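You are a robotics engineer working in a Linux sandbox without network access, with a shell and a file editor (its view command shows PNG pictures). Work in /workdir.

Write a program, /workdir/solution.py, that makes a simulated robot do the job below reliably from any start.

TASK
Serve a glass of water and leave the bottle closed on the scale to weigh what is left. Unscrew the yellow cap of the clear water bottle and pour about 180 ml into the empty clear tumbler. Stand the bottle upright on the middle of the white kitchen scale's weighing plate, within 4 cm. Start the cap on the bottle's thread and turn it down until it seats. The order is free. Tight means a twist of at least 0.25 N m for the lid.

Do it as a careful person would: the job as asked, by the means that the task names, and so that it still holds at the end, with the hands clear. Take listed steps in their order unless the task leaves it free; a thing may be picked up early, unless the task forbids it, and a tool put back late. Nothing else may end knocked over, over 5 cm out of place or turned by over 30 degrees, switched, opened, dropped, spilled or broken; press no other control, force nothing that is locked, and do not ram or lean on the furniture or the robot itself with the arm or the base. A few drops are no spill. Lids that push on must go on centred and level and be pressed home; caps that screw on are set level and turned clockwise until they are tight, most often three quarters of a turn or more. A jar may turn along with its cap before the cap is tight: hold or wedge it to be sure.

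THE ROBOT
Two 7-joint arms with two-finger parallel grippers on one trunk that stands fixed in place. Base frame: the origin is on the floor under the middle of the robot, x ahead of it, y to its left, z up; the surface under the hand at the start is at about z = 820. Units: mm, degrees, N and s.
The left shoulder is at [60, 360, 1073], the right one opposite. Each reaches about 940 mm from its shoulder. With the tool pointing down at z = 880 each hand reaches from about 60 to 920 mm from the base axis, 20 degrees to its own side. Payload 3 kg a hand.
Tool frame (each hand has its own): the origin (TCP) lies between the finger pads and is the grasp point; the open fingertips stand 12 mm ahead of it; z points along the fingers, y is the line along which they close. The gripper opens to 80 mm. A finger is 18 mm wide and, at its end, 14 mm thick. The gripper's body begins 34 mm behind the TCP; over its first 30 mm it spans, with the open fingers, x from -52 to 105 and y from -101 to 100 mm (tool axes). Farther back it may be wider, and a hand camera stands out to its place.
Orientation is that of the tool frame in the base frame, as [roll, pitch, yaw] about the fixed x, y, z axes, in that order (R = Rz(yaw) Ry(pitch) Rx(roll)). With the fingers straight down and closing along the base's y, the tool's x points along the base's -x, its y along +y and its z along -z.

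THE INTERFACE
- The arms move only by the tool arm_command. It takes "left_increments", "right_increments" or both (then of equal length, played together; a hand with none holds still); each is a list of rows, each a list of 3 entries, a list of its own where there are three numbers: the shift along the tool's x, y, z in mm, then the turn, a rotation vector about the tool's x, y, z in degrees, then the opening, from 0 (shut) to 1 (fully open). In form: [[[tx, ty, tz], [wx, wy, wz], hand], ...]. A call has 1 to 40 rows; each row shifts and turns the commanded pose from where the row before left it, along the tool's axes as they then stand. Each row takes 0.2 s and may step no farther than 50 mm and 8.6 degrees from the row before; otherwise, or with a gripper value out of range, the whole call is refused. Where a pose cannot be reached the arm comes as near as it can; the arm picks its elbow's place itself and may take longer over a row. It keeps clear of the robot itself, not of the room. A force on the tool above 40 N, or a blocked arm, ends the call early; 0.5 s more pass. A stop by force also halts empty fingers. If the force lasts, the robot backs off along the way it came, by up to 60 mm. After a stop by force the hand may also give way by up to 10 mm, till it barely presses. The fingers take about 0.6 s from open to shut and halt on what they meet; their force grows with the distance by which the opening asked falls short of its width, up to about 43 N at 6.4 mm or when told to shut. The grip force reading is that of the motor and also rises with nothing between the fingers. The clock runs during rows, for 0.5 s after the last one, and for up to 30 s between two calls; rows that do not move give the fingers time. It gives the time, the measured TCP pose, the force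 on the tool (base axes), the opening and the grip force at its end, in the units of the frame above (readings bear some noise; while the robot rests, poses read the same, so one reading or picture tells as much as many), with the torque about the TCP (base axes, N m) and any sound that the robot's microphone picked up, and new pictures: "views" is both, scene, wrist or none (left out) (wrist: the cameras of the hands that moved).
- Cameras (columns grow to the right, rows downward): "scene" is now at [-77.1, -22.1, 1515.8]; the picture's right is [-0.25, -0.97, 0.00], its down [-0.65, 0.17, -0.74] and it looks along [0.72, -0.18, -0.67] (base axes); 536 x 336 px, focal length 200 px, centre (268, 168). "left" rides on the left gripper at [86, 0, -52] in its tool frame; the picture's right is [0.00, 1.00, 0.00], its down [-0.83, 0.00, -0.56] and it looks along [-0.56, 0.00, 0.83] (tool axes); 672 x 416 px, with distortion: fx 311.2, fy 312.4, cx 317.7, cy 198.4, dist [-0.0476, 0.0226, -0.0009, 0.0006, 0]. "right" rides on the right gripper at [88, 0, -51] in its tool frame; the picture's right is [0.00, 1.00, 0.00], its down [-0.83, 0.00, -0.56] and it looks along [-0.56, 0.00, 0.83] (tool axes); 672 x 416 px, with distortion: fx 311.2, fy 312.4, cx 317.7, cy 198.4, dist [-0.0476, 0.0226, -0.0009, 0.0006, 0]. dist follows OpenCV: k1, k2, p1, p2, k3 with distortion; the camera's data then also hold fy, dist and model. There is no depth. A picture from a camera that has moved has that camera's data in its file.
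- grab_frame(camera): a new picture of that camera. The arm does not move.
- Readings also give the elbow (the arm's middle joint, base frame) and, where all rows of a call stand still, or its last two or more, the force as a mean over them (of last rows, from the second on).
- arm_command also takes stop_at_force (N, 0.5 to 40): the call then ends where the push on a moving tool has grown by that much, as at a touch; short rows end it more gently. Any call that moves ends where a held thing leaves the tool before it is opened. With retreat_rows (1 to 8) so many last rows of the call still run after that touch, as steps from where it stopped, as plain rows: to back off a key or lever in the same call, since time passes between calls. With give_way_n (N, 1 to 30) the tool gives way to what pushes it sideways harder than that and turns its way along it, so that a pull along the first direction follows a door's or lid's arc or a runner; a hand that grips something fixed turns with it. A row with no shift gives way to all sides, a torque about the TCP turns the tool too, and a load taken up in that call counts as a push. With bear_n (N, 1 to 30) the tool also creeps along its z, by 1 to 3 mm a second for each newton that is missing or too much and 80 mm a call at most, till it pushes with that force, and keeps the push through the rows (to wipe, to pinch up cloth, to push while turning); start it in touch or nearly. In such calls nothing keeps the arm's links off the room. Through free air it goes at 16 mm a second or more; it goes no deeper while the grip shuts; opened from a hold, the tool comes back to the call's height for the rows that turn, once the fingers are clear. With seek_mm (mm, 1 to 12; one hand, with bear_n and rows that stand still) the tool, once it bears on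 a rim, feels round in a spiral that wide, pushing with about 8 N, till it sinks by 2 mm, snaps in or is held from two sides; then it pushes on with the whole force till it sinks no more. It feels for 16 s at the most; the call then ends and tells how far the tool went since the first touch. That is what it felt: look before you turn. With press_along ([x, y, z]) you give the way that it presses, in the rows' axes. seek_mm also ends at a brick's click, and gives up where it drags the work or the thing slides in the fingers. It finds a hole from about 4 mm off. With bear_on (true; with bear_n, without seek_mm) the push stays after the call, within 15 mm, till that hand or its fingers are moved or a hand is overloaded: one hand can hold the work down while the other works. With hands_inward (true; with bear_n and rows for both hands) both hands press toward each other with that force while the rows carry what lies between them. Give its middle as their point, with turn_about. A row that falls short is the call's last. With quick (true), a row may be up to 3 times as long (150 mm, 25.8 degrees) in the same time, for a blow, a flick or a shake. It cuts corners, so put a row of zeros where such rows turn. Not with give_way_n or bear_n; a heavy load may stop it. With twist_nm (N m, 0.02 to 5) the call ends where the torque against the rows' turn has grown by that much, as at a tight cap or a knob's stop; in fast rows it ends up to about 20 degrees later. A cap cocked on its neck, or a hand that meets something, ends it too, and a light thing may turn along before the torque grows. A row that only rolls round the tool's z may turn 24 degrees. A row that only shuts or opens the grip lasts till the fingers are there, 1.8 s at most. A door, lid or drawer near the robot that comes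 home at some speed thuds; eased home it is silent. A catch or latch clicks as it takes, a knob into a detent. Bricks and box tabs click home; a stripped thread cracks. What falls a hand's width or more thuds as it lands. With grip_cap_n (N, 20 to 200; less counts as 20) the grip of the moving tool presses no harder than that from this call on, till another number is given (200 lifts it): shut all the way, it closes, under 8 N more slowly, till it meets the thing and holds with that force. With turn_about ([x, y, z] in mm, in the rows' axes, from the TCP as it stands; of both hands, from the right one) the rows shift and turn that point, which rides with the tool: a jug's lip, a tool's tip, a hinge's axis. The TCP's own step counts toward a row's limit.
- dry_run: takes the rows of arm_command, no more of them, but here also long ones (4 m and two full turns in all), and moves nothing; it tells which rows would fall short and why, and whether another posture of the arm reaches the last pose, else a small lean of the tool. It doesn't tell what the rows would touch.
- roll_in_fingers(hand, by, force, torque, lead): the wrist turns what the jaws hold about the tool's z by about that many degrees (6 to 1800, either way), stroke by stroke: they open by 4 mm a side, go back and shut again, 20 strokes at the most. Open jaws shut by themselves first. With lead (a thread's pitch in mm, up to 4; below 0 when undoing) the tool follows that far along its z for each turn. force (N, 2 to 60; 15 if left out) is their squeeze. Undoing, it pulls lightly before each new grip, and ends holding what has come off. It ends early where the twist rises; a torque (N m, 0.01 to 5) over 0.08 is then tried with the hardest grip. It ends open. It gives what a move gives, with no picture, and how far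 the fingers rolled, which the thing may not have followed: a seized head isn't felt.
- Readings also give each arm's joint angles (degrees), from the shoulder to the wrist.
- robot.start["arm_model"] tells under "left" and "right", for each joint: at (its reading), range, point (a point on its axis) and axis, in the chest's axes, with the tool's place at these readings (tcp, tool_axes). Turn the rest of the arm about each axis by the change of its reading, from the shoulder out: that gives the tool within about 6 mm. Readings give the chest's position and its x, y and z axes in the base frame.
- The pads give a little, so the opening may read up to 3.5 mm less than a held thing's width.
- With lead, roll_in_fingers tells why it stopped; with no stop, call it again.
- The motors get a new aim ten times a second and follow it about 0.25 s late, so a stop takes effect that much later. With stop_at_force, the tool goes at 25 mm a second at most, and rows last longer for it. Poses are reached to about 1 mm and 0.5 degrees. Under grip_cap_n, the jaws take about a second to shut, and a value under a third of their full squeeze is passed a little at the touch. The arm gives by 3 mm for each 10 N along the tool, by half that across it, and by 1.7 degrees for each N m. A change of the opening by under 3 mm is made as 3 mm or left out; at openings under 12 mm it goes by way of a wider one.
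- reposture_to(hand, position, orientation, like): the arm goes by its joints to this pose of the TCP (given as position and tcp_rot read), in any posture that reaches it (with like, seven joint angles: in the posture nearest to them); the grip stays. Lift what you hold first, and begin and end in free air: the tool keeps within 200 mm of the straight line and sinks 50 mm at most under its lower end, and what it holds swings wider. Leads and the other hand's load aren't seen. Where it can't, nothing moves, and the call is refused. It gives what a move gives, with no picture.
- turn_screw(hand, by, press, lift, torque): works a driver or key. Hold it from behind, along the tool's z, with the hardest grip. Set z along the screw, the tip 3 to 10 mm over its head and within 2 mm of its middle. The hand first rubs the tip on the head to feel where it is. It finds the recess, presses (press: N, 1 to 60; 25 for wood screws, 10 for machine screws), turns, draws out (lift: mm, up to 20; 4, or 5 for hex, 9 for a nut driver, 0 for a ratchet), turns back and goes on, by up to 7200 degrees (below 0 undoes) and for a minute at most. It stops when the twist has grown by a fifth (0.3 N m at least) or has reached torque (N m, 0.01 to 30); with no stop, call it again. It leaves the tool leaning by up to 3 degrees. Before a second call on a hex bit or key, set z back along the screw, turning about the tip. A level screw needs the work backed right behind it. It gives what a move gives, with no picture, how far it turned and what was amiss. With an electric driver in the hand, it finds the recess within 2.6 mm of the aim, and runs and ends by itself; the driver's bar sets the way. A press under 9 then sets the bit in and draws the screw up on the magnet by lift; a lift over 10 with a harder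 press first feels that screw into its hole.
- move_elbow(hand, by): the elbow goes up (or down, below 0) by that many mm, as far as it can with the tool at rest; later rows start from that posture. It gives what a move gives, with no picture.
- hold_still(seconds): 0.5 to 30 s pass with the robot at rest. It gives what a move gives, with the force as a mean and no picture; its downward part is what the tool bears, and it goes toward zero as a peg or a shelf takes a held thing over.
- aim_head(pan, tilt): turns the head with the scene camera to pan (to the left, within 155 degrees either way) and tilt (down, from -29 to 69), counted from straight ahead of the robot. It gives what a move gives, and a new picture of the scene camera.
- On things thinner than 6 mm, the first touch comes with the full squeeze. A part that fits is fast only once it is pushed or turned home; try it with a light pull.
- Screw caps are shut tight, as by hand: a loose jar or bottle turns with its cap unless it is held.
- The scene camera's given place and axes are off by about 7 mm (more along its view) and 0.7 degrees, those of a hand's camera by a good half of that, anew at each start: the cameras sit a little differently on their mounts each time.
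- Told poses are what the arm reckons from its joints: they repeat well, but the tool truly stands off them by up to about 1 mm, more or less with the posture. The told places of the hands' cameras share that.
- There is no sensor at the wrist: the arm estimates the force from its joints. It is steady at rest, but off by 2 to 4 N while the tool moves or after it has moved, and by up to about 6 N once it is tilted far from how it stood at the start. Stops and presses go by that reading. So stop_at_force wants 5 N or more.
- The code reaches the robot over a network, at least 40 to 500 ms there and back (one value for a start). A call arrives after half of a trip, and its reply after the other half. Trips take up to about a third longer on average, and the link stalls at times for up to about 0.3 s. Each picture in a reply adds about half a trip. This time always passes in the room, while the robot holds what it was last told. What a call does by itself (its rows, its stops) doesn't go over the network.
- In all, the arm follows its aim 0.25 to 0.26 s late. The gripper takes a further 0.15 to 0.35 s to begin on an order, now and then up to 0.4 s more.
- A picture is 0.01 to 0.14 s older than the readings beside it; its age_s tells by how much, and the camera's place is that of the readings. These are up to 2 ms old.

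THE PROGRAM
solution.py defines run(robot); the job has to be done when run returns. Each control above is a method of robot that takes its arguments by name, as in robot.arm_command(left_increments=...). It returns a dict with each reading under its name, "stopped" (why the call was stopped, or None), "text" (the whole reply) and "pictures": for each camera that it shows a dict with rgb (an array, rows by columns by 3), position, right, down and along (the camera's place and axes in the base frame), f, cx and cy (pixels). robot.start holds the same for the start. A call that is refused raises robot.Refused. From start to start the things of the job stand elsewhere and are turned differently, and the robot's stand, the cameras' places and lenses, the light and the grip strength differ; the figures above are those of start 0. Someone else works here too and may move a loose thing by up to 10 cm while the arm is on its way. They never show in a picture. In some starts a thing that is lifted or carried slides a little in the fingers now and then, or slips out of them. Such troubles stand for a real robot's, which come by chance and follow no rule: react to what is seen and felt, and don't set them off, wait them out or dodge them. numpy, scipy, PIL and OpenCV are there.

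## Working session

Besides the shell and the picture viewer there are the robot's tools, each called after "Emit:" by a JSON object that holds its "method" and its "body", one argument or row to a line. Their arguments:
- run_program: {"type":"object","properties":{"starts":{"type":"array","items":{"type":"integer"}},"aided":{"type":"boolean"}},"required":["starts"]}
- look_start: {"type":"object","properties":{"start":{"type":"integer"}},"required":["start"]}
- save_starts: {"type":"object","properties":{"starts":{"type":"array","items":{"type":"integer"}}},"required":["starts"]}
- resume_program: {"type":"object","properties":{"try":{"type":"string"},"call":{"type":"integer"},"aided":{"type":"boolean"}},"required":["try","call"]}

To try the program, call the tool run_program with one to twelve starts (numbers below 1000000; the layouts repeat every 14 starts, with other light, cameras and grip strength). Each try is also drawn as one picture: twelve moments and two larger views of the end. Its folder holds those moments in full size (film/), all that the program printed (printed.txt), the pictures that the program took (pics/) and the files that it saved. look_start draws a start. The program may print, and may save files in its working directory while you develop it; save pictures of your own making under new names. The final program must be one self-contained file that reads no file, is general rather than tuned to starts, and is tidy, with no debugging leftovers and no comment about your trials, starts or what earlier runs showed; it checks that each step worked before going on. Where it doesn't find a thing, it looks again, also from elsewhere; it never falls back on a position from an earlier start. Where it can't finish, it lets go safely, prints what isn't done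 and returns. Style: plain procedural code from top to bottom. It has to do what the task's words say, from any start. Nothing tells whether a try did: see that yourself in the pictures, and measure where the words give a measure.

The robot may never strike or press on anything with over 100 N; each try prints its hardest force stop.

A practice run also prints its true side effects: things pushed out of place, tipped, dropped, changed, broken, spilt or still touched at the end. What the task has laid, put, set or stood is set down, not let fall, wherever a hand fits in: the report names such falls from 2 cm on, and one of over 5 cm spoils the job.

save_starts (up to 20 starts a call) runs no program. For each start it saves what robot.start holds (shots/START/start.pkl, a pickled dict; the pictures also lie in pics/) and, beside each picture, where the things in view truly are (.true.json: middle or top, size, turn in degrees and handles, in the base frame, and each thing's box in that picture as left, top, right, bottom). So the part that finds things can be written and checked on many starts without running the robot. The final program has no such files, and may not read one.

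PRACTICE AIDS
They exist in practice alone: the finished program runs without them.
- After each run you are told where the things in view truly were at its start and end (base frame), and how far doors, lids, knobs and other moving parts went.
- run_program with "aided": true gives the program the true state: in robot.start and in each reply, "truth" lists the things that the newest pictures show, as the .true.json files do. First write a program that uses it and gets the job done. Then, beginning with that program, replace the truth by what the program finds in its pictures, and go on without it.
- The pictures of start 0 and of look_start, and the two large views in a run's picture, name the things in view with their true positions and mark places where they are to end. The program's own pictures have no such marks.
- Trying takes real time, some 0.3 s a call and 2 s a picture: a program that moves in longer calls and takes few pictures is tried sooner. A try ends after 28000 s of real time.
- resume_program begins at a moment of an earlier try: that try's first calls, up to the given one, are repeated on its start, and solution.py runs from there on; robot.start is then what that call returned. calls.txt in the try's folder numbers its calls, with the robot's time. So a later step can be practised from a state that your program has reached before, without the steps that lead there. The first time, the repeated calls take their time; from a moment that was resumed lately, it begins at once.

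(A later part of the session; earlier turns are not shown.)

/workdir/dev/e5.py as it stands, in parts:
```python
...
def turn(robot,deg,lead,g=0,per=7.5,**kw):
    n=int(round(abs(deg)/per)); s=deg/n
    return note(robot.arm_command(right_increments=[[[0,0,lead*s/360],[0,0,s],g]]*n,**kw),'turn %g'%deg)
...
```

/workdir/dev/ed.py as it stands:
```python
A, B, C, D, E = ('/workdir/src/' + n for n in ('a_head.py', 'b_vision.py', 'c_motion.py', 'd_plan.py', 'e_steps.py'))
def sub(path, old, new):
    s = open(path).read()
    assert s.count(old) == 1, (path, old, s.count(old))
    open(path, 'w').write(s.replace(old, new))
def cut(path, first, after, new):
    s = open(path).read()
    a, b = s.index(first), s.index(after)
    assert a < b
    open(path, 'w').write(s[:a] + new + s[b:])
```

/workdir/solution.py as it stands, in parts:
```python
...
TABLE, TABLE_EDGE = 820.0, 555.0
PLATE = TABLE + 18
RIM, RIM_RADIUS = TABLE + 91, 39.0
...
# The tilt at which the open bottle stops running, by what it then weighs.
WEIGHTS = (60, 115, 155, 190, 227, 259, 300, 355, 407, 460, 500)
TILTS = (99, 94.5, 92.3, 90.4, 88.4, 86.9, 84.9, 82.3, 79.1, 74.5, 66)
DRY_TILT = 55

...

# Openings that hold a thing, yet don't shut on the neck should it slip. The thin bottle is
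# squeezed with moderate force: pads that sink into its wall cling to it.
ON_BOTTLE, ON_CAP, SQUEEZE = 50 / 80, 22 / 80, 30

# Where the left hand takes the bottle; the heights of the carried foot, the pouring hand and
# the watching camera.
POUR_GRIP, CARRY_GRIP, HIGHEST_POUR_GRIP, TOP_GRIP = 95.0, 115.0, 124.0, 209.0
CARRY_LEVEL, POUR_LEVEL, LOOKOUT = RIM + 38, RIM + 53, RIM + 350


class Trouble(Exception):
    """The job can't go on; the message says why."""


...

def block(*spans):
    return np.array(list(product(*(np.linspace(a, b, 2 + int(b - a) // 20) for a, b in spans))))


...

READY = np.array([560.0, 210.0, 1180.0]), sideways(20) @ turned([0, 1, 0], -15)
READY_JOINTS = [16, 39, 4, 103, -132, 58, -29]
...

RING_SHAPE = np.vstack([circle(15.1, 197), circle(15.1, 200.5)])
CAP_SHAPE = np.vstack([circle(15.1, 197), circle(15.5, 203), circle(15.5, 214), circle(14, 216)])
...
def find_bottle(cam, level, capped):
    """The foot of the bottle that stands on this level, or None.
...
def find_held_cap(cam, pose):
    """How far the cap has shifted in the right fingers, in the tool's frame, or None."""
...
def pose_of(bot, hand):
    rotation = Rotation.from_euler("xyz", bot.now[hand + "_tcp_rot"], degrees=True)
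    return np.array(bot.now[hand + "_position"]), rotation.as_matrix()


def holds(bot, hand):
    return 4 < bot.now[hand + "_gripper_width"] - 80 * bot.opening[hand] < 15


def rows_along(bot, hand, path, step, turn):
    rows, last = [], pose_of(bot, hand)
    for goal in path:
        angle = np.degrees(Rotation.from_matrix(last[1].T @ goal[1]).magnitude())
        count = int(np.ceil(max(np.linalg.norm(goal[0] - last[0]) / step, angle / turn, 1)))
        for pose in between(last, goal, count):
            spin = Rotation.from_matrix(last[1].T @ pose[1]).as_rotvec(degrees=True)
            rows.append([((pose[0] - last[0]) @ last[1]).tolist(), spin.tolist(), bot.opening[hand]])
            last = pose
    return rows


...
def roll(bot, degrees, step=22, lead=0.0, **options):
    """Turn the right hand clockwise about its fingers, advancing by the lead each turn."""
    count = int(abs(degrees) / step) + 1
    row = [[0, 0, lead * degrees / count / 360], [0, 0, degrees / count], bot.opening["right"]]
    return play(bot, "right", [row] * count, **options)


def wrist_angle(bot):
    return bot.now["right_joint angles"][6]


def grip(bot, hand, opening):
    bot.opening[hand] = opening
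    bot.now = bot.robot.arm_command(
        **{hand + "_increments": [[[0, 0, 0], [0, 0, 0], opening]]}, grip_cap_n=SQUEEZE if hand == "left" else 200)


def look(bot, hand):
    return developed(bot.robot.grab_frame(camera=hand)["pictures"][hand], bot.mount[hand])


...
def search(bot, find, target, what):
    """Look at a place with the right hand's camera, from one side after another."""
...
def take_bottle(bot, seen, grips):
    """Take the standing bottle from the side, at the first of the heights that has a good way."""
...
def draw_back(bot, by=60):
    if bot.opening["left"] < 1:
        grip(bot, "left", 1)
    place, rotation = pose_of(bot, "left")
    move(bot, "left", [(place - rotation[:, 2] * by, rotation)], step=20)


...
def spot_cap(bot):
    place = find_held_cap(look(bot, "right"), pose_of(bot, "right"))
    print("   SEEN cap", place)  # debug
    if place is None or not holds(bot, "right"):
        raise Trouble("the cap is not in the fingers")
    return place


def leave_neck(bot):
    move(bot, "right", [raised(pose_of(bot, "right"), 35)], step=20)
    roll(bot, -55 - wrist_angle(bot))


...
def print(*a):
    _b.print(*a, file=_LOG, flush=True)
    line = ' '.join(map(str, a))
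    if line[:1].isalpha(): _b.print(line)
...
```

```bash
cd /workdir/dev && cat > /tmp/e6.py <<'EOF'
from ed import *
cut(A, "WEIGHTS = (", "DRY_TILT", """WEIGHTS = (60, 130, 187, 240, 290, 334, 407, 460, 500)
TILTS = (99, 93.1, 90.3, 87.7, 85.3, 82.9, 79.1, 74.5, 66)
""")
EOF
PYTHONPATH=. python /tmp/e6.py; cat > final.sh <<'EOF'
#!/bin/bash
cd /workdir; cat src/[a-e]_*.py | grep -v '# debug$' | python -c "import sys; print(sys.stdin.read().rstrip())" > solution.py
EOF
chmod +x final.sh; ./final.sh; cd ..; python -c "import ast;ast.parse(open('solution.py').read())"; wc solution.py; awk 'length>120' solution.py; grep -hE "^   SEEN \[.*None" runs/02*/log.txt | wc -l; sed -n '/^# -* looking around/,$p' solution.py
```

```text
  968  5286 41793 solution.py
0
# ---------------------------------------------------------------- looking around

def lookouts(bot, target):
    """The right hand's poses from which its camera sees a place past the left arm."""
    for swing, distance in ((55, 280), (35, 300), (15, 280), (45, 420), (0, 400)):
        away = turned(UP, heading(target - SHOULDER["right"]) + swing)[:, 0]
        view = aimed(np.array([*(target - away * distance)[:2], LOOKOUT]), target)
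        if reachable(bot, "right", [view]):
            yield view


def search(bot, find, target, what):
    """Look at a place with the right hand's camera, from one side after another."""
    for view in lookouts(bot, target):
        if apart(pose_of(bot, "right")[0], view[0]) > 10:
            move(bot, "right", [view])
        found = find(look(bot, "right"))
        if found is not None:
            return found
    raise Trouble(f"the {what} is not to be seen")


def first_found(find, cams):
    return next((found for found in map(find, cams) if found is not None), None)


def plate_middle(seen):
    display, facing = seen.scale
    return display + facing @ [103, 0, 0]


def park(bot, seen):
    """The right hand waits beside the scale, out of the left hand's way."""
    for view in lookouts(bot, seen.scale[0] + UP * 60):
        return move(bot, "right", [view])


def spot_bottle(seen, cam):
    """The foot of the bottle that stands on the plate or on the table, or None."""
    display, facing = seen.scale
    for level in (PLATE, TABLE):
        foot = find_bottle(cam, level, not seen.open)
        if foot is not None and (abs((foot - display) @ facing - [85, 0, 0]) < [115, 95, 50]).all() == (level == PLATE):
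            return foot
    return None


def search_bottle(bot, seen):
    return search(bot, lambda cam: spot_bottle(seen, cam), seen.bottle + UP * MOUTH, "bottle")


def note_glass(seen, cam):
    """Note the glass's new place if it has been moved; tells whether the picture shows it."""
    glass = find_tumbler(cam)
    if glass is not None and apart(glass, seen.glass) > 15:
        seen.glass = glass
    return glass is not None


def look_again(bot, seen):
    """Note where the bottle and the glass stand now; the left hand steps back if it hides the bottle."""
    hover, cam = pose_of(bot, "left"), look(bot, "left")
    if not note_glass(seen, cam):
        note_glass(seen, look(bot, "right"))
    foot = spot_bottle(seen, cam)
    if foot is None:
        move(bot, "left", [beside(seen.bottle, heading(hover[1][:, 2]), 255, 190)])
        foot = spot_bottle(seen, look(bot, "left"))
        foot = search_bottle(bot, seen) if foot is None else foot
        if apart(foot, seen.bottle) <= 15:
            move(bot, "left", [hover])
    seen.bottle = foot


def survey(bot, seen):
    """Turn the left hand sideways and find the scale, the bottle, the glass and the spray bottle."""
    cams = [developed(bot.robot.start["pictures"][hand], bot.mount[hand]) for hand in ("right", "left")]
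    move(bot, "right", [aimed(np.array([520, -130, 1280]), [800, 150, 900])])
    bot.now = bot.robot.reposture_to(
        hand="left", position=READY[0].tolist(), like=READY_JOINTS,
        orientation=Rotation.from_matrix(READY[1]).as_euler("xyz", degrees=True).tolist())
    cams = [look(bot, "left"), look(bot, "right"), *cams]
    seen.spray = find_spray(cams[:2])
    for what, find in (("scale", find_scale), ("bottle", lambda cam: spot_bottle(seen, cam)), ("glass", find_tumbler)):
        found = first_found(find, cams)
        setattr(seen, what, search(bot, find, np.array([770, 0, RIM]), what) if found is None else found)


# ---------------------------------------------------------------- the bottle

def take_bottle(bot, seen, grips):
    """Take the standing bottle from the side, at the first of the heights that has a good way."""
    for _ in range(6):
        foot, glass = seen.bottle, seen.glass
        azimuth, height = choose(bot, seen, [
            (cost + 22 * rank,
             [beside(foot, azimuth, 255, 70), beside(foot, azimuth, height, 60), beside(foot, azimuth, height)],
             (azimuth, height))
            for rank, height in enumerate(grips) for azimuth, cost in azimuths(foot)], HAND_SHAPE)
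        for level in (255, max(height, 170)):
            move(bot, "left", [beside(seen.bottle, azimuth, level, 70)])
            look_again(bot, seen)
            if max(apart(seen.bottle, foot), apart(seen.glass, glass)) > 15:
                break
        else:
            move(bot, "left", [beside(seen.bottle, azimuth, height, 60)], step=30)
            move(bot, "left", [beside(seen.bottle, azimuth, height)], step=20)
            grip(bot, "left", ON_CAP if height == TOP_GRIP else ON_BOTTLE)
            if holds(bot, "left"):
                seen.mouth = np.array([MOUTH - height, 0, 3])
                return
            draw_back(bot)
        move(bot, "left", [at_height(pose_of(bot, "left"), foot[2] + 255)])
    raise Trouble("the bottle could not be taken")


def draw_back(bot, by=60):
    if bot.opening["left"] < 1:
        grip(bot, "left", 1)
    place, rotation = pose_of(bot, "left")
    move(bot, "left", [(place - rotation[:, 2] * by, rotation)], step=20)


def check_grip(bot, seen):
    """See how the lifted bottle sits in the fingers, and lift it by what it has slid."""
    pose = pose_of(bot, "left")
    seen.mouth = search(bot, lambda cam: find_mouth(cam, pose, seen.mouth, not seen.open),
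                        pose[0] + pose[1] @ seen.mouth, "bottle's neck")
    sunk = CARRY_LEVEL + grip_height(seen) - pose[0][2]
    if sunk > 5:
        move(bot, "left", [raised(pose, sunk)], step=25)


def lift_bottle(bot, seen):
    """Lift the bottle higher than the glass."""
    start = pose_of(bot, "left")
    move(bot, "left", [raised(start, 12)], step=6)
    move(bot, "left", [raised(start, CARRY_LEVEL - seen.bottle[2])], step=25)
    if grip_height(seen) != TOP_GRIP:
        check_grip(bot, seen)


def set_down(bot, seen, foot):
    """Lower the held bottle till it stands on this place."""
    azimuth, height = heading(pose_of(bot, "left")[1][:, 2]), grip_height(seen)
    if pose_of(bot, "left")[0][2] > foot[2] + height + 45:
        move(bot, "left", [beside(foot, azimuth, height + 45)], step=25)
    for _ in range(4):
        before = pose_of(bot, "left")[0][2]
        if not feel(bot, "left", beside(foot, azimuth, height - 15), 5):
            break
        reached = pose_of(bot, "left")[0][2]
        if reached < foot[2] + height + 6 or before - reached < 3:
            seen.bottle = foot
            return
    raise Trouble("the bottle did not come to stand")


def carry(bot, seen, target):
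    """Carry the lifted bottle over a place, or a little short of it; returns the place under it."""
    height = grip_height(seen)
    high = height + CARRY_LEVEL - target[2]
    nearer = turned(UP, heading(SHOULDER["left"] - target))[:, 0]
    foot, azimuth = choose(bot, seen, [
        (cost + off, [beside(foot, azimuth, high), beside(foot, azimuth, height),
                      beside(foot, azimuth, height, 60), beside(foot, azimuth, 155, 180)], (foot, azimuth))
        for off in (0, 20) for foot in [target + nearer * off] for azimuth, cost in azimuths(foot)],
        hand_with_bottle(seen))
    move(bot, "left", [beside(foot, azimuth, high)], step=35)
    return foot


def stand_on_scale(bot, seen):
    """Carry the lifted bottle over the plate's middle and set it down."""
    park(bot, seen)
    note_glass(seen, look(bot, "right"))
    for _ in range(4):
        middle = plate_middle(seen)
        foot = carry(bot, seen, middle)
        seen.scale = search(bot, find_scale, seen.scale[0] + UP * 60, "scale")
        if apart(plate_middle(seen), middle) < 10:
            return set_down(bot, seen, foot)
    raise Trouble("the scale does not stay in its place")


def leave_bottle(bot, seen):
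    """Let go of the bottle and step back; tells whether it stands on the plate's middle."""
    held, opening = pose_of(bot, "left"), bot.opening["left"]
    for _ in range(4):
        draw_back(bot, 25)
        seen.bottle = search_bottle(bot, seen)
        if (seen.bottle - held[0]) @ held[1][:, 2] > -14:
            break
        move(bot, "left", [held], step=8)
        grip(bot, "left", opening)
    else:
        raise Trouble("the bottle clings to the fingers")
    draw_back(bot, 35)
    move(bot, "left", [beside(seen.bottle, heading(held[1][:, 2]), 155, 180)], step=35)
    seen.bottle, seen.scale = search_bottle(bot, seen), find_scale(look(bot, "left")) or seen.scale
    return apart(seen.bottle, plate_middle(seen)) < 30


def weigh(bot, seen):
    """What the scale shows, less the cap's weight."""
    azimuth = heading(pose_of(bot, "left")[1][:, 2])
    for height, back in ((160, 150), (190, 200), (155, 180)):
        grams = read_weight(look(bot, "left"))
        if grams is not None:
            break
        move(bot, "left", [beside(seen.bottle, azimuth, height, back)], step=35)
    else:
        grams = search(bot, read_weight, seen.scale[0], "weight")
    return grams if seen.open else grams - CAP_WEIGHT


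def bring_to_scale(bot, seen, tilts=None):
    """Take the bottle to the scale, by way of the glass if tilts are given."""
    for _ in range(8):
        try:
            if not holds(bot, "left"):
                take_bottle(bot, seen, (POUR_GRIP, CARRY_GRIP) if seen.open else (CARRY_GRIP, TOP_GRIP))
            lift_bottle(bot, seen)
            if tilts and pour(bot, seen, *tilts):
                tilts = None
            stand_on_scale(bot, seen)
        except Slipped:
            print("The bottle slipped out of the fingers; looking for it.")
            seen.bottle = np.array([*pose_of(bot, "left")[0][:2], seen.bottle[2]])
            draw_back(bot)
            continue
        if leave_bottle(bot, seen) and not tilts:
            return
    raise Trouble("the bottle does not stay where it is held or put")


# ---------------------------------------------------------------- the water

def pour(bot, seen, first, last):
    """Tilt the bottle over the glass, slowly from the first tilt to the last, and let it run out.

    Tells whether it poured; it doesn't once the bottle has slid too far down in the fingers.
    """
    for _ in range(5):
        rim, height = seen.glass, grip_height(seen)
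        if height > HIGHEST_POUR_GRIP:
            return False
        azimuth = choose(bot, seen, [
            (cost, over_glass(seen, azimuth, first, 0, 30, DRY_TILT, first, last), azimuth)
            for azimuth, cost in azimuths(rim + [0, 128, 0])], hand_with_bottle(seen))
        move(bot, "left", over_glass(seen, azimuth, first, 0), step=30)
        check_grip(bot, seen)
        seen.glass = search(bot, find_tumbler, rim + UP * 130, "glass")
        if apart(seen.glass, rim) > 15 or grip_height(seen) > height + 6:
            continue
        move(bot, "left", over_glass(seen, azimuth, first, 0, 30, DRY_TILT), step=15, turn=5)
        glass = search(bot, find_tumbler, rim + UP * 130, "glass")
        in_place = apart(glass, seen.glass) < 10
        if in_place:
            for tilt, pace in ((first, 2.5), (last - 0.7, 0.4), (last, 0.4)):
                move(bot, "left", over_glass(seen, azimuth, first, tilt), step=10, turn=pace)
            play(bot, "left", [[[0, 0, 0], [0, 0, 0], ON_BOTTLE]] * 12)
            move(bot, "left", over_glass(seen, azimuth, first, first), step=15, turn=5)
        move(bot, "left", over_glass(seen, azimuth, first, 30, 0), step=15, turn=5)
        seen.glass = glass
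        if in_place:
            return True
    raise Trouble("the glass does not stay in its place")


def serve(bot, seen, full):
    """Pour, weigh and top up till the glass has its serving; returns how much it has.

    A further pour runs more freely than the first, so only part of the missing tilt is added.
    """
    grams, extra = full, 0
    for _ in range(4):
        first, last = np.interp([grams, full - SERVING], WEIGHTS, TILTS) + [extra - 4, extra]
        bring_to_scale(bot, seen, (first, last))
        grams = weigh(bot, seen)
        if full - grams > SERVING - 14:
            break
        extra = np.clip(last - np.interp(grams, WEIGHTS, TILTS) - 0.6, -2, 2)
    return full - grams


# ---------------------------------------------------------------- the cap

def centre_over(bot, seen, azimuth, by):
    """Hover over the neck and measure it from two opposite sides, so that camera errors cancel.

    Returns the right hand's pose on a seated cap.
    """
    for _ in range(3):
        move(bot, "right", [(seen.bottle + UP * (CAP_GRIP + 45), downward(azimuth))])
        first = spot_bottle(seen, look(bot, "right"))
        roll(bot, by)
        second = spot_bottle(seen, look(bot, "right"))
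        if first is not None and second is not None and apart(first, second) < 8:
            seen.bottle = (first + second) / 2
            return seen.bottle + UP * CAP_GRIP, downward(azimuth - by)
        roll(bot, -by)
        azimuth += 10 * np.sign(by)
    raise Trouble("the bottle's neck is not to be seen")


def comes_off(bot):
    """Pull lightly on the cap; where the thread still has it, the hand goes back."""
    start = pose_of(bot, "right")
    if not feel(bot, "right", raised(start, 14), 8):
        return True
    move(bot, "right", [start])
    return False


def take_cap(bot, place, wrist):
    """Take a fresh grip on the cap on the bottle, with the wrist turned to this angle."""
    grip(bot, "right", 0.6)
    move(bot, "right", [(place, pose_of(bot, "right")[1])], step=10)
    roll(bot, wrist - wrist_angle(bot))
    grip(bot, "right", ON_CAP)
    if not holds(bot, "right"):
        raise Trouble("the cap is not between the fingers")


def spot_cap(bot):
    place = find_held_cap(look(bot, "right"), pose_of(bot, "right"))
    if place is None or not holds(bot, "right"):
        raise Trouble("the cap is not in the fingers")
    return place


def leave_neck(bot):
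    move(bot, "right", [raised(pose_of(bot, "right"), 35)], step=20)
    roll(bot, -55 - wrist_angle(bot))


def unscrew(bot, seen):
    """Turn the cap off the held bottle and keep it in the right hand."""
    seat = centre_over(bot, seen, 85, 180)
    move(bot, "right", [raised(seat, 20)])
    for stroke in range(4):
        take_cap(bot, seat[0] + UP * stroke * LEAD * 300 / 360, 105)
        roll(bot, -30, step=5, lead=LEAD)
        roll(bot, -270, step=12, lead=LEAD)
        if comes_off(bot):
            seen.open = True
            move(bot, "right", [raised(pose_of(bot, "right"), 15)])
            seen.cap = spot_cap(bot)
            leave_neck(bot)
            return park(bot, seen)
    raise Trouble("the cap does not come off")


def start_cap(bot, seen):
    """Set the cap on the held bottle's neck and catch the thread.

    Returns the place of its seat, and how far it has shifted in the fingers since it came off.
    """
    for _ in range(5):
        place, rotation = centre_over(bot, seen, 28, -180)
        shift = spot_cap(bot) - [seen.cap[0], 0, 0]
        seat = place - rotation @ shift, rotation
        move(bot, "right", [raised(seat, 17)])
        feel(bot, "right", raised(seat, -3), 6, step=2)
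        if pose_of(bot, "right")[0][2] > seat[0][2] + 7:
            play(bot, "right", [[[0, 0, 0], [0, 0, 0], ON_CAP]] * 5, bear_n=8, seek_mm=4)
        else:
            play(bot, "right", [[[0, 0, 0.5], [0, 0, 0], ON_CAP]])
        if pose_of(bot, "right")[0][2] < seat[0][2] + 8:
            wrist = wrist_angle(bot)
            if roll(bot, 170, step=8, lead=LEAD, twist_nm=0.5, turn_about=shift.tolist()):
                roll(bot, wrist - 10 - wrist_angle(bot), step=8, lead=LEAD, turn_about=shift.tolist())
            if not comes_off(bot):
                seen.open = False
                return place, shift
        leave_neck(bot)
    raise Trouble("the cap does not start on the thread")


def screw_on(bot, seen):
    """Start the cap and turn it down till it resists the twist twice running."""
    place, shift = start_cap(bot, seen)
    for _ in range(4):
        if (roll(bot, 102 - wrist_angle(bot), step=4, lead=LEAD / 2, twist_nm=0.45, turn_about=shift.tolist())
                and roll(bot, 14, step=1.5, twist_nm=0.42, turn_about=shift.tolist())):
            grip(bot, "right", 0.6)
            leave_neck(bot)
            return park(bot, seen)
        take_cap(bot, place + UP, -45)
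        shift = np.zeros(3)
    raise Trouble("the cap does not get tight")


# ---------------------------------------------------------------- giving up

def free_right_hand(bot, seen):
    """Take the right hand away from the neck; it keeps the cap only if that is loose."""
    if np.linalg.norm(pose_of(bot, "right")[0] - seen.bottle - UP * MOUTH) < 70:
        if not (holds(bot, "right") and comes_off(bot)):
            grip(bot, "right", 0.6)
        leave_neck(bot)
    park(bot, seen)


def put_bottle_back(bot, seen):
    """Stand a held bottle upright where it last stood."""
    if not holds(bot, "left"):
        return
    place, rotation = pose_of(bot, "left")
    if apart(place, seen.bottle) > 15:
        upright = place, sideways(heading(rotation[:, 2]))
        move(bot, "left", [at_height(upright, CARRY_LEVEL + grip_height(seen))], step=15, turn=5)
        seen.bottle = carry(bot, seen, seen.bottle)
    set_down(bot, seen, seen.bottle)
    leave_bottle(bot, seen)


def put_cap_away(bot, seen):
    """Lay a loose cap that the right hand holds on a free part of the table."""
    if holds(bot, "left") or not holds(bot, "right"):
        return
    move(bot, "left", [beside(seen.bottle, heading(pose_of(bot, "left")[1][:, 2]), 200, 180), READY, ASIDE])
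    move(bot, "right", [(np.array([520.0, -50.0, 1130.0]), downward(45))])
    for spot in block((600, 820), (plate_middle(seen)[1] + 150, 200), (TABLE + 17, TABLE + 17)):
        low = spot, downward(45)
        free = min(apart(spot, seen.bottle), apart(spot, seen.glass)) > 160
        if free and reachable(bot, "right", [raised(low, 120), low]):
            move(bot, "right", [raised(low, 120), raised(low, 20)], step=25)
            feel(bot, "right", raised(low, -8), 5)
            grip(bot, "right", 0.6)
            return move(bot, "right", [raised(low, 120)], step=25)
    raise Trouble("there is no free place for the cap")


def let_go_safely(bot, seen):
    for step in (free_right_hand, put_bottle_back, put_cap_away):
        try:
            step(bot, seen)
        except (Trouble, bot.robot.Refused) as trouble:
            print(f"While letting go: {trouble}.")


# ---------------------------------------------------------------- the job

def run(robot):
    bot = SimpleNamespace(robot=robot, now=robot.start, opening={"left": 1, "right": 1})
    bot.mount = {hand: mounting_error(robot.start["pictures"][hand], pose_of(bot, hand)) for hand in SHOULDER}
    seen = SimpleNamespace(bottle=None, mouth=None, cap=None, open=False, glass=None, scale=None, spray=None)
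    undone = ["pouring the water", "closing the bottle", "leaving it on the middle of the scale"]
    try:
        survey(bot, seen)
        bring_to_scale(bot, seen)
        full = weigh(bot, seen)
        take_bottle(bot, seen, (POUR_GRIP,))
        unscrew(bot, seen)
        served = serve(bot, seen, full)
        print(f"The glass holds {served} ml.")
        if abs(served - SERVING) < 25:
            undone.remove("pouring the water")
        take_bottle(bot, seen, (POUR_GRIP,))
        screw_on(bot, seen)
        undone.remove("closing the bottle")
        if not leave_bottle(bot, seen):
            bring_to_scale(bot, seen)
        undone.remove("leaving it on the middle of the scale")
        print(f"The closed bottle weighs {weigh(bot, seen) + CAP_WEIGHT} g.")
    except (Trouble, robot.Refused) as trouble:
        print(f"Stopped: {trouble}.")
        if seen.mouth is not None:
            let_go_safely(bot, seen)
    print("Not done: " + "; ".join(undone) + "." if undone else "Done.")
```

```bash
cd /workdir/dev && cat > /tmp/e7.py <<'EOF'
from ed import *
import re
cut(A, "# Openings that hold", "class Trouble", """# Openings that hold a thing, yet don't shut on the neck should it slip. The thin bottle is
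# squeezed with moderate force: pads that sink into its wall cling to it.
ON_BOTTLE, ON_CAP, OFF_CAP, SQUEEZE = 50 / 80, 22 / 80, 48 / 80, 30

# Heights on the bottle at which the left hand takes it or hovers over it.
POUR_GRIP, CARRY_GRIP, HIGHEST_POUR_GRIP, TOP_GRIP, HOVER = 95.0, 115.0, 124.0, 209.0, 255.0

# Heights of the carried foot, the pouring hand and the watching camera.
CARRY_LEVEL, POUR_LEVEL, LOOKOUT = RIM + 38, RIM + 53, RIM + 350


""")
s = open(E).read()
s = s.replace('grip(bot, "right", 0.6)', 'grip(bot, "right", OFF_CAP)')
s = re.sub(r'\b255\b', 'HOVER', s)
s = s.replace("take_bottle(bot, seen, (POUR_GRIP,))", "take_bottle(bot, seen, POUR_GRIP, CARRY_GRIP)")
s = s.replace("def take_bottle(bot, seen, grips):", "def take_bottle(bot, seen, *grips):")
open(E, 'w').write(s)
sub(E, """            if not holds(bot, "left"):
                take_bottle(bot, seen, (POUR_GRIP, CARRY_GRIP) if seen.open else (CARRY_GRIP, TOP_GRIP))
""", """            if not holds(bot, "left"):
                take_bottle(bot, seen, *grips)
""")
sub(E, '''    """Take the bottle to the scale, by way of the glass if tilts are given."""
''', '''    """Take the bottle to the scale, by way of the glass if tilts are given."""
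    grips = (POUR_GRIP, CARRY_GRIP) if seen.open else (CARRY_GRIP, TOP_GRIP)
''')
cut(E, "def spot_cap(", "def leave_neck(", '''def spot_cap(bot):
    """Where the cap sits in the right fingers; the wrist turns for another background if need be."""
    for _ in range(3):
        place = find_held_cap(look(bot, "right"), pose_of(bot, "right"))
        print("   SEEN cap", place)  # debug
        if place is not None and holds(bot, "right"):
            return place
        roll(bot, -30 * np.sign(wrist_angle(bot)))
    raise Trouble("the cap is not in the fingers")


''')
sub(E, """    display, facing = seen.scale
    for level in (PLATE, TABLE):
        foot = find_bottle(cam, level, not seen.open)
        if foot is not None and (abs((foot - display) @ facing - [85, 0, 0]) < [115, 95, 50]).all() == (level == PLATE):
            return foot
    return None
""", """    for level in (PLATE, TABLE):
        foot = find_bottle(cam, level, not seen.open)
        if foot is not None and over_scale(seen, foot) == (level == PLATE):
            return foot
    return None
""")
sub(E, '''def park(bot, seen):''', '''def over_scale(seen, place):
    display, facing = seen.scale
    ahead, aside, _ = (place - display) @ facing
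    return -30 < ahead < 200 and abs(aside) < 95


def park(bot, seen):''')
sub(E, '''def draw_back(bot, by=60):
''', '''def draw_back(bot, by=60):
    """Open the left hand and pull it straight back."""
''')
sub(E, '''def leave_neck(bot):
''', '''def leave_neck(bot):
    """Raise the right hand off the neck and unwind its wrist."""
''')
sub(C, '''def holds(bot, hand):
''', '''def holds(bot, hand):
    """Whether something keeps the fingers from the opening asked."""
''')
sub(C, '''def rows_along(bot, hand, path, step, turn):
''', '''def rows_along(bot, hand, path, step, turn):
    """Rows that lead through the poses, none longer than the step or the turn."""
''')
sub(A, '''def block(*spans):
''', '''def block(*spans):
    """Points that fill a box."""
''')
sub(A, '''RING_SHAPE = np.vstack(''', '''# Shapes as points: the bottle's parts from its foot, the hand's parts in the tool's frame.
RING_SHAPE = np.vstack(''')
sub(A, '''READY = np.array(''', '''# Poses of the left hand, turned sideways: before the table, and out of the right hand's way.
READY = np.array(''')
EOF
PYTHONPATH=. python /tmp/e7.py; ./final.sh; cd ..; python -c "import ast;ast.parse(open('solution.py').read())"; awk 'length>120' solution.py; grep -n "HOVER\|debug\|take_bottle" solution.py | cut -c1-150
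grep -h OCR runs/02[2-8]*/log.txt | python -c "
import sys,re,ast
m=[]
for l in sys.stdin:
    d=re.search(r'OCR \[(.*?)\] (.*)',l); s=ast.literal_eval(d[2])
    if min(x[0] for x in s)>80:
        for dig,x in zip(d[1].split(),s): m.append((x[0]-x[1],dig,x[0]))
print(len(m),sorted(m)[:12], min(x[2] for x in m))"
```

```text
50:POUR_GRIP, CARRY_GRIP, HIGHEST_POUR_GRIP, TOP_GRIP, HOVER = 95.0, 115.0, 124.0, 209.0, 255.0
574:        move(bot, "left", [beside(seen.bottle, heading(hover[1][:, 2]), HOVER, 190)])
598:def take_bottle(bot, seen, *grips):
604:             [beside(foot, azimuth, HOVER, 70), beside(foot, azimuth, height, 60), beside(foot, azimuth, height)],
607:        for level in (HOVER, max(height, 170)):
620:        move(bot, "left", [at_height(pose_of(bot, "left"), foot[2] + HOVER)])
731:                take_bottle(bot, seen, *grips)
968:        take_bottle(bot, seen, POUR_GRIP, CARRY_GRIP)
974:        take_bottle(bot, seen, POUR_GRIP, CARRY_GRIP)
531 [(11.0, '8', 93.0), (12.0, '8', 90.0), (12.0, '8', 91.0), (12.0, '8', 92.0), (12.0, '8', 93.0), (12.0, '8', 93.0), (12.0, '8', 93.0), (13.0, '6', 94.0), (13.0, '6', 94.0), (13.0, '6', 95.0), (13.0, '6', 95.0), (13.0, '6', 96.0)] 89.0
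```

Emit:
{"method": "run_program", "body": {
  "starts": [200,201,202,203,204,205,206,207,208,209,210,211]
}}

```text
start 200: the program ran to its end; ended at 194 s after 148 calls; force stops 0; side effects: none; picture: runs/029_start200/film.png
truly, at the start (base frame, mm): water bottle middle [716.0, 173.0, 926.0], turned -29.0 degrees; tumbler middle [735.0, 40.0, 866.0], turned -167.0 degrees; kitchen scale pan top [747.0, -180.0, 838.0], turned -90.0 degrees; lid middle [716.0, 173.0, 1030.0], turned -29.0 degrees; sponge middle [679.0, 320.0, 836.0]; spray bottle middle [849.0, 440.0, 955.0], turned -120.0 degrees
truly, at the end (base frame, mm): water bottle middle [748.0, -174.0, 944.0], turned -47.0 degrees; tumbler middle [735.0, 40.0, 866.0], turned -167.0 degrees; kitchen scale pan top [747.0, -180.0, 838.0], turned -90.0 degrees; lid middle [748.0, -174.0, 1048.0], turned -5.0 degrees; kitchen scale tare button middle [643.0, -235.0, 839.0], slid to -0.0 (shut 0.0, open 2.0); kitchen scale middle [729.0, -180.0, 829.0], turned -90.0 degrees; top chest drawer middle [718.0, 100.0, 696.0], slid to 0.0 (shut 0.0, open 343.0)
truly, parts that move: kitchen scale tare button slides from 0 (shut) to 2 (open) mm: -0 at the start, -0 to -0 on the way, -0 at the end; spray bottle trigger turns from 0 (shut) to 20 (open) degrees: -0 at the start, -0 to -0 on the way, -0 at the end; top chest drawer slides from 0 (shut) to 343 (open) mm: 0 at the start, 0 to 0 on the way, 0 at the end; second chest drawer slides from 0 (shut) to 343 (open) mm: 0 at the start, 0 to 0 on the way, 0 at the end
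The glass holds 182 ml.
The closed bottle weighs 245 g.
Done.

start 201: the program ran to its end; ended at 170 s after 148 calls; force stops 0; side effects: none; picture: runs/029_start201/film.png
truly, at the start (base frame, mm): water bottle middle [706.0, 152.0, 926.0], turned 69.0 degrees; tumbler middle [837.0, 129.0, 866.0], turned -110.0 degrees; kitchen scale pan top [747.0, -130.0, 838.0], turned -90.0 degrees; lid middle [706.0, 152.0, 1030.0], turned 69.0 degrees; spray bottle trigger middle [868.0, 521.0, 1045.0], turned to -0.0 degrees (shut 0.0, open 20.0); sponge middle [679.0, 370.0, 836.0]; spray bottle middle [849.0, 490.0, 955.0], turned -120.0 degrees; kitchen scale tare button middle [643.0, -185.0, 839.0], slid to -0.0 (shut 0.0, open 2.0)
truly, at the end (base frame, mm): water bottle middle [744.0, -133.0, 944.0], turned 49.0 degrees; tumbler middle [837.0, 129.0, 866.0], turned -110.0 degrees; kitchen scale pan top [747.0, -130.0, 838.0], turned -90.0 degrees; kitchen scale tare button middle [643.0, -185.0, 839.0], slid to -0.0 (shut 0.0, open 2.0); lid middle [744.0, -133.0, 1048.0], turned 78.0 degrees; kitchen scale middle [729.0, -130.0, 829.0], turned -90.0 degrees; top chest drawer middle [718.0, 150.0, 696.0], slid to 0.0 (shut 0.0, open 343.0)
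truly, parts that move: spray bottle trigger turns from 0 (shut) to 20 (open) degrees: -0 at the start, -0 to -0 on the way, -0 at the end; kitchen scale tare button slides from 0 (shut) to 2 (open) mm: -0 at the start, -0 to -0 on the way, -0 at the end; top chest drawer slides from 0 (shut) to 343 (open) mm: 0 at the start, 0 to 0 on the way, 0 at the end; second chest drawer slides from 0 (shut) to 343 (open) mm: 0 at the start, 0 to 0 on the way, 0 at the end
The glass holds 183 ml.
The closed bottle weighs 244 g.
Done.

start 202: the program ran to its end; ended at 175 s after 151 calls; force stops 0; side effects: none; picture: runs/029_start202/film.png
truly, at the start (base frame, mm): water bottle middle [654.0, 185.0, 926.0], turned -79.0 degrees; tumbler middle [786.0, 119.0, 866.0], turned 108.0 degrees; kitchen scale pan top [747.0, -180.0, 838.0], turned -90.0 degrees; lid middle [654.0, 185.0, 1030.0], turned -79.0 degrees; sponge middle [679.0, 320.0, 836.0]; kitchen scale tare button middle [643.0, -235.0, 839.0], slid to -0.0 (shut 0.0, open 2.0)
truly, at the end (base frame, mm): water bottle middle [748.0, -184.0, 944.0], turned -108.0 degrees; tumbler middle [786.0, 119.0, 866.0], turned 108.0 degrees; kitchen scale pan top [747.0, -180.0, 838.0], turned -90.0 degrees; kitchen scale tare button middle [643.0, -235.0, 839.0], slid to -0.0 (shut 0.0, open 2.0); lid middle [748.0, -184.0, 1048.0], turned -60.0 degrees; kitchen scale middle [729.0, -180.0, 829.0], turned -90.0 degrees; top chest drawer middle [718.0, 100.0, 696.0], slid to 0.0 (shut 0.0, open 343.0)
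truly, parts that move: kitchen scale tare button slides from 0 (shut) to 2 (open) mm: -0 at the start, -0 to -0 on the way, -0 at the end; spray bottle trigger turns from 0 (shut) to 20 (open) degrees: -0 at the start, -0 to -0 on the way, -0 at the end; top chest drawer slides from 0 (shut) to 343 (open) mm: 0 at the start, 0 to 0 on the way, 0 at the end; second chest drawer slides from 0 (shut) to 343 (open) mm: 0 at the start, 0 to 0 on the way, 0 at the end
The glass holds 175 ml.
The closed bottle weighs 252 g.
Done.

start 203: the program ran to its end; ended at 193 s after 153 calls; force stops 0; side effects: none; picture: runs/029_start203/film.png
truly, at the start (base frame, mm): water bottle middle [808.0, 229.0, 926.0], turned -37.0 degrees; tumbler middle [942.0, 31.0, 866.0], turned -143.0 degrees; kitchen scale pan top [747.0, -180.0, 838.0], turned -90.0 degrees; kitchen scale tare button middle [643.0, -235.0, 839.0], slid to -0.0 (shut 0.0, open 2.0); lid middle [808.0, 229.0, 1030.0], turned -37.0 degrees; kitchen scale middle [729.0, -180.0, 829.0], turned -90.0 degrees; sponge middle [679.0, 320.0, 836.0]
truly, at the end (base frame, mm): water bottle middle [751.0, -187.0, 944.0], turned -67.0 degrees; tumbler middle [942.0, 31.0, 866.0], turned -143.0 degrees; kitchen scale pan top [747.0, -180.0, 838.0], turned -90.0 degrees; kitchen scale tare button middle [643.0, -235.0, 839.0], slid to -0.0 (shut 0.0, open 2.0); lid middle [751.0, -187.0, 1048.0], turned -35.0 degrees; kitchen scale middle [729.0, -180.0, 829.0], turned -90.0 degrees; top chest drawer middle [718.0, 100.0, 696.0], slid to 0.0 (shut 0.0, open 343.0)
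truly, parts that move: kitchen scale tare button slides from 0 (shut) to 2 (open) mm: -0 at the start, -0 to -0 on the way, -0 at the end; spray bottle trigger turns from 0 (shut) to 20 (open) degrees: -0 at the start, -0 to -0 on the way, -0 at the end; top chest drawer slides from 0 (shut) to 343 (open) mm: 0 at the start, 0 to 0 on the way, 0 at the end; second chest drawer slides from 0 (shut) to 343 (open) mm: 0 at the start, 0 to 0 on the way, 0 at the end
The glass holds 177 ml.
The closed bottle weighs 250 g.
Done.

start 204: the program ran to its end; ended at 209 s after 145 calls; force stops 0; side effects: none; picture: runs/029_start204/film.png
truly, at the start (base frame, mm): water bottle middle [789.0, 122.0, 926.0], turned 20.0 degrees; tumbler middle [648.0, -13.0, 866.0], turned -97.0 degrees; kitchen scale pan top [747.0, -180.0, 838.0], turned -90.0 degrees; lid middle [789.0, 122.0, 1030.0], turned 20.0 degrees; kitchen scale tare button middle [643.0, -235.0, 839.0], slid to -0.0 (shut 0.0, open 2.0); kitchen scale middle [729.0, -180.0, 829.0], turned -90.0 degrees; spray bottle trigger middle [868.0, 471.0, 1045.0], turned to -0.0 degrees (shut 0.0, open 20.0)
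truly, at the end (base frame, mm): water bottle middle [748.0, -185.0, 944.0], turned -12.0 degrees; tumbler middle [648.0, -13.0, 866.0], turned -97.0 degrees; kitchen scale pan top [747.0, -180.0, 838.0], turned -90.0 degrees; kitchen scale tare button middle [643.0, -235.0, 839.0], slid to -0.0 (shut 0.0, open 2.0); lid middle [748.0, -185.0, 1048.0], turned 30.0 degrees; kitchen scale middle [729.0, -180.0, 829.0], turned -90.0 degrees; top chest drawer middle [718.0, 100.0, 696.0], slid to 0.0 (shut 0.0, open 343.0)
truly, parts that move: kitchen scale tare button slides from 0 (shut) to 2 (open) mm: -0 at the start, -0 to -0 on the way, -0 at the end; spray bottle trigger turns from 0 (shut) to 20 (open) degrees: -0 at the start, -0 to -0 on the way, -0 at the end; top chest drawer slides from 0 (shut) to 343 (open) mm: 0 at the start, 0 to 0 on the way, 0 at the end; second chest drawer slides from 0 (shut) to 343 (open) mm: 0 at the start, 0 to 0 on the way, 0 at the end
The glass holds 184 ml.
The closed bottle weighs 243 g.
Done.

start 205: the program ran to its end; ended at 230 s after 149 calls; force stops 0; side effects: none; picture: runs/029_start205/film.png
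truly, at the start (base frame, mm): water bottle middle [826.0, 205.0, 926.0], turned -38.0 degrees; tumbler middle [781.0, 84.0, 866.0], turned 174.0 degrees; kitchen scale pan top [747.0, -180.0, 838.0], turned -90.0 degrees; lid middle [826.0, 205.0, 1030.0], turned -38.0 degrees; kitchen scale tare button middle [643.0, -235.0, 839.0], slid to -0.0 (shut 0.0, open 2.0); sponge middle [679.0, 320.0, 836.0]; kitchen scale middle [729.0, -180.0, 829.0], turned -90.0 degrees; spray bottle trigger middle [867.0, 472.0, 1045.0], turned to -0.0 degrees (shut 0.0, open 20.0)
truly, at the end (base frame, mm): water bottle middle [751.0, -184.0, 944.0], turned -70.0 degrees; tumbler middle [781.0, 84.0, 866.0], turned 174.0 degrees; kitchen scale pan top [747.0, -180.0, 838.0], turned -90.0 degrees; kitchen scale tare button middle [643.0, -235.0, 839.0], slid to -0.0 (shut 0.0, open 2.0); lid middle [751.0, -184.0, 1048.0], turned -30.0 degrees; kitchen scale middle [729.0, -180.0, 829.0], turned -90.0 degrees; top chest drawer middle [718.0, 100.0, 696.0], slid to 0.0 (shut 0.0, open 343.0)
truly, parts that move: kitchen scale tare button slides from 0 (shut) to 2 (open) mm: -0 at the start, -0 to -0 on the way, -0 at the end; spray bottle trigger turns from 0 (shut) to 20 (open) degrees: -0 at the start, -0 to -0 on the way, -0 at the end; top chest drawer slides from 0 (shut) to 343 (open) mm: 0 at the start, 0 to 0 on the way, 0 at the end; second chest drawer slides from 0 (shut) to 343 (open) mm: 0 at the start, 0 to 0 on the way, 0 at the end
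The glass holds 178 ml.
The closed bottle weighs 249 g.
Done.

start 206: the program ran to its end; ended at 185 s after 146 calls; force stops 0; side effects: none; picture: runs/029_start206/film.png
truly, at the start (base frame, mm): water bottle middle [761.0, 98.0, 926.0], turned -132.0 degrees; tumbler middle [826.0, -34.0, 866.0], turned -178.0 degrees; kitchen scale pan top [747.0, -180.0, 838.0], turned -90.0 degrees; lid middle [761.0, 98.0, 1030.0], turned -132.0 degrees; spray bottle trigger middle [867.0, 472.0, 1045.0], turned to -0.0 degrees (shut 0.0, open 20.0); sponge middle [679.0, 320.0, 836.0]; spray bottle middle [849.0, 440.0, 955.0], turned -120.0 degrees; kitchen scale tare button middle [643.0, -235.0, 839.0], slid to -0.0 (shut 0.0, open 2.0)
truly, at the end (base frame, mm): water bottle middle [748.0, -178.0, 944.0], turned -146.0 degrees; tumbler middle [826.0, -34.0, 866.0], turned -178.0 degrees; kitchen scale pan top [747.0, -180.0, 838.0], turned -90.0 degrees; kitchen scale tare button middle [643.0, -235.0, 839.0], slid to -0.0 (shut 0.0, open 2.0); lid middle [748.0, -178.0, 1048.0], turned -106.0 degrees; kitchen scale middle [729.0, -180.0, 829.0], turned -90.0 degrees; top chest drawer middle [718.0, 100.0, 696.0], slid to 0.0 (shut 0.0, open 343.0)
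truly, parts that move: spray bottle trigger turns from 0 (shut) to 20 (open) degrees: -0 at the start, -0 to -0 on the way, -0 at the end; kitchen scale tare button slides from 0 (shut) to 2 (open) mm: -0 at the start, -0 to -0 on the way, -0 at the end; top chest drawer slides from 0 (shut) to 343 (open) mm: 0 at the start, 0 to 0 on the way, 0 at the end; second chest drawer slides from 0 (shut) to 343 (open) mm: 0 at the start, 0 to 0 on the way, 0 at the end
The glass holds 177 ml.
The closed bottle weighs 250 g.
Done.

start 207: the program ran to its end; ended at 175 s after 145 calls; force stops 0; side effects: none; picture: runs/029_start207/film.png
truly, at the start (base frame, mm): water bottle middle [678.0, 178.0, 926.0], turned 90.0 degrees; tumbler middle [865.0, 21.0, 866.0], turned -113.0 degrees; kitchen scale pan top [747.0, -130.0, 838.0], turned -90.0 degrees; lid middle [678.0, 178.0, 1030.0], turned 90.0 degrees; kitchen scale tare button middle [643.0, -185.0, 839.0], slid to -0.0 (shut 0.0, open 2.0)
truly, at the end (base frame, mm): water bottle middle [753.0, -133.0, 944.0], turned 67.0 degrees; tumbler middle [865.0, 21.0, 866.0], turned -113.0 degrees; kitchen scale pan top [747.0, -130.0, 838.0], turned -90.0 degrees; kitchen scale tare button middle [643.0, -185.0, 839.0], slid to -0.0 (shut 0.0, open 2.0); lid middle [753.0, -133.0, 1048.0], turned 106.0 degrees; kitchen scale middle [729.0, -130.0, 829.0], turned -90.0 degrees; top chest drawer middle [718.0, 150.0, 696.0], slid to 0.0 (shut 0.0, open 343.0)
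truly, parts that move: kitchen scale tare button slides from 0 (shut) to 2 (open) mm: -0 at the start, -0 to -0 on the way, -0 at the end; top chest drawer slides from 0 (shut) to 343 (open) mm: 0 at the start, 0 to 0 on the way, 0 at the end; spray bottle trigger turns from 0 (shut) to 20 (open) degrees: -0 at the start, -0 to -0 on the way, -0 at the end; second chest drawer slides from 0 (shut) to 343 (open) mm: 0 at the start, 0 to 0 on the way, 0 at the end
The glass holds 180 ml.
The closed bottle weighs 247 g.
Done.

start 208: the program ran to its end; ended at 182 s after 146 calls; force stops 0; side effects: none; picture: runs/029_start208/film.png
truly, at the start (base frame, mm): water bottle middle [767.0, 211.0, 926.0], turned 175.0 degrees; tumbler middle [607.0, 199.0, 866.0], turned 29.0 degrees; kitchen scale pan top [747.0, -180.0, 838.0], turned -90.0 degrees; lid middle [767.0, 211.0, 1030.0], turned 175.0 degrees; kitchen scale tare button middle [643.0, -235.0, 839.0], slid to -0.0 (shut 0.0, open 2.0); kitchen scale middle [729.0, -180.0, 829.0], turned -90.0 degrees; spray bottle trigger middle [868.0, 471.0, 1045.0], turned to -0.0 degrees (shut 0.0, open 20.0); sponge middle [679.0, 320.0, 836.0]
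truly, at the end (base frame, mm): water bottle middle [745.0, -185.0, 944.0], turned 152.0 degrees; tumbler middle [607.0, 199.0, 866.0], turned 29.0 degrees; kitchen scale pan top [747.0, -180.0, 838.0], turned -90.0 degrees; lid middle [745.0, -185.0, 1048.0], turned 174.0 degrees; kitchen scale tare button middle [643.0, -235.0, 839.0], slid to -0.0 (shut 0.0, open 2.0); kitchen scale middle [729.0, -180.0, 829.0], turned -90.0 degrees; top chest drawer middle [718.0, 100.0, 696.0], slid to 0.0 (shut 0.0, open 343.0)
truly, parts that move: kitchen scale tare button slides from 0 (shut) to 2 (open) mm: -0 at the start, -0 to -0 on the way, -0 at the end; spray bottle trigger turns from 0 (shut) to 20 (open) degrees: -0 at the start, -0 to -0 on the way, -0 at the end; top chest drawer slides from 0 (shut) to 343 (open) mm: 0 at the start, 0 to 0 on the way, 0 at the end
The glass holds 182 ml.
The closed bottle weighs 245 g.
Done.

start 209: the program ran to its end; ended at 176 s after 151 calls; force stops 0; side effects: none; picture: runs/029_start209/film.png
truly, at the start (base frame, mm): water bottle middle [770.0, 82.0, 926.0], turned -169.0 degrees; tumbler middle [823.0, 190.0, 866.0], turned 113.0 degrees; kitchen scale pan top [747.0, -230.0, 838.0], turned -90.0 degrees; lid middle [770.0, 82.0, 1030.0], turned -169.0 degrees; sponge middle [679.0, 270.0, 836.0]; spray bottle trigger middle [867.0, 421.0, 1045.0], turned to -0.0 degrees (shut 0.0, open 20.0); spray bottle middle [849.0, 390.0, 955.0], turned -120.0 degrees
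truly, at the end (base frame, mm): water bottle middle [747.0, -238.0, 944.0], turned 170.0 degrees; tumbler middle [823.0, 190.0, 866.0], turned 113.0 degrees; kitchen scale pan top [747.0, -230.0, 838.0], turned -90.0 degrees; lid middle [747.0, -238.0, 1048.0], turned -143.0 degrees; kitchen scale tare button middle [643.0, -285.0, 839.0], slid to -0.0 (shut 0.0, open 2.0); kitchen scale middle [729.0, -230.0, 829.0], turned -90.0 degrees; top chest drawer middle [718.0, 50.0, 696.0], slid to 0.0 (shut 0.0, open 343.0)
truly, parts that move: spray bottle trigger turns from 0 (shut) to 20 (open) degrees: -0 at the start, -0 to -0 on the way, -0 at the end; top chest drawer slides from 0 (shut) to 343 (open) mm: 0 at the start, 0 to 0 on the way, 0 at the end; second chest drawer slides from 0 (shut) to 343 (open) mm: 0 at the start, 0 to 0 on the way, 0 at the end; kitchen scale tare button slides from 0 (shut) to 2 (open) mm: -0 at the start, -0 to -0 on the way, -0 at the end
The glass holds 178 ml.
The closed bottle weighs 249 g.
Done.

start 210: the program ran to its end; ended at 186 s after 151 calls; force stops 0; side effects: none; picture: runs/029_start210/film.png
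truly, at the start (base frame, mm): water bottle middle [799.0, 206.0, 926.0], turned -73.0 degrees; tumbler middle [826.0, 82.0, 866.0], turned 58.0 degrees; kitchen scale pan top [747.0, -180.0, 838.0], turned -90.0 degrees; lid middle [799.0, 206.0, 1030.0], turned -73.0 degrees; spray bottle trigger middle [868.0, 471.0, 1045.0], turned to -0.0 degrees (shut 0.0, open 20.0); kitchen scale tare button middle [643.0, -235.0, 839.0], slid to -0.0 (shut 0.0, open 2.0); sponge middle [679.0, 320.0, 836.0]; spray bottle middle [849.0, 440.0, 955.0], turned -120.0 degrees; kitchen scale middle [729.0, -180.0, 829.0], turned -90.0 degrees
truly, at the end (base frame, mm): water bottle middle [747.0, -183.0, 944.0], turned -87.0 degrees; tumbler middle [826.0, 82.0, 866.0], turned 58.0 degrees; kitchen scale pan top [747.0, -180.0, 838.0], turned -90.0 degrees; kitchen scale tare button middle [643.0, -235.0, 839.0], slid to -0.0 (shut 0.0, open 2.0); lid middle [747.0, -183.0, 1048.0], turned -58.0 degrees; kitchen scale middle [729.0, -180.0, 829.0], turned -90.0 degrees; top chest drawer middle [718.0, 100.0, 696.0], slid to 0.0 (shut 0.0, open 343.0)
truly, parts that move: spray bottle trigger turns from 0 (shut) to 20 (open) degrees: -0 at the start, -0 to -0 on the way, -0 at the end; kitchen scale tare button slides from 0 (shut) to 2 (open) mm: -0 at the start, -0 to -0 on the way, -0 at the end; top chest drawer slides from 0 (shut) to 343 (open) mm: 0 at the start, 0 to 0 on the way, 0 at the end; second chest drawer slides from 0 (shut) to 343 (open) mm: 0 at the start, 0 to 0 on the way, 0 at the end
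The glass holds 173 ml.
The closed bottle weighs 254 g.
Done.

start 211: the program ran to its end; ended at 193 s after 153 calls; force stops 0; side effects: none; picture: runs/029_start211/film.png
truly, at the start (base frame, mm): water bottle middle [821.0, 265.0, 926.0], turned -37.0 degrees; tumbler middle [885.0, 2.0, 866.0], turned -163.0 degrees; kitchen scale pan top [747.0, -230.0, 838.0], turned -90.0 degrees; lid middle [821.0, 265.0, 1030.0], turned -37.0 degrees; sponge middle [679.0, 270.0, 836.0]; spray bottle trigger middle [867.0, 421.0, 1045.0], turned to -0.0 degrees (shut 0.0, open 20.0); kitchen scale tare button middle [643.0, -285.0, 839.0], slid to -0.0 (shut 0.0, open 2.0); kitchen scale middle [729.0, -230.0, 829.0], turned -90.0 degrees; spray bottle middle [849.0, 390.0, 955.0], turned -120.0 degrees
truly, at the end (base frame, mm): water bottle middle [733.0, -230.0, 944.0], turned -102.0 degrees; tumbler middle [885.0, 2.0, 866.0], turned -163.0 degrees; lid middle [733.0, -230.0, 1048.0], turned -67.0 degrees; kitchen scale tare button middle [643.0, -285.0, 839.0], slid to -0.0 (shut 0.0, open 2.0); kitchen scale middle [729.0, -230.0, 829.0], turned -90.0 degrees; top chest drawer middle [718.0, 50.0, 696.0], slid to 0.0 (shut 0.0, open 343.0)
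truly, parts that move: spray bottle trigger turns from 0 (shut) to 20 (open) degrees: -0 at the start, -0 to -0 on the way, -0 at the end; kitchen scale tare button slides from 0 (shut) to 2 (open) mm: -0 at the start, -0 to -0 on the way, -0 at the end; top chest drawer slides from 0 (shut) to 343 (open) mm: 0 at the start, 0 to 0 on the way, 0 at the end; second chest drawer slides from 0 (shut) to 343 (open) mm: 0 at the start, 0 to 0 on the way, 0 at the end
The glass holds 182 ml.
The closed bottle weighs 245 g.
Done.
```

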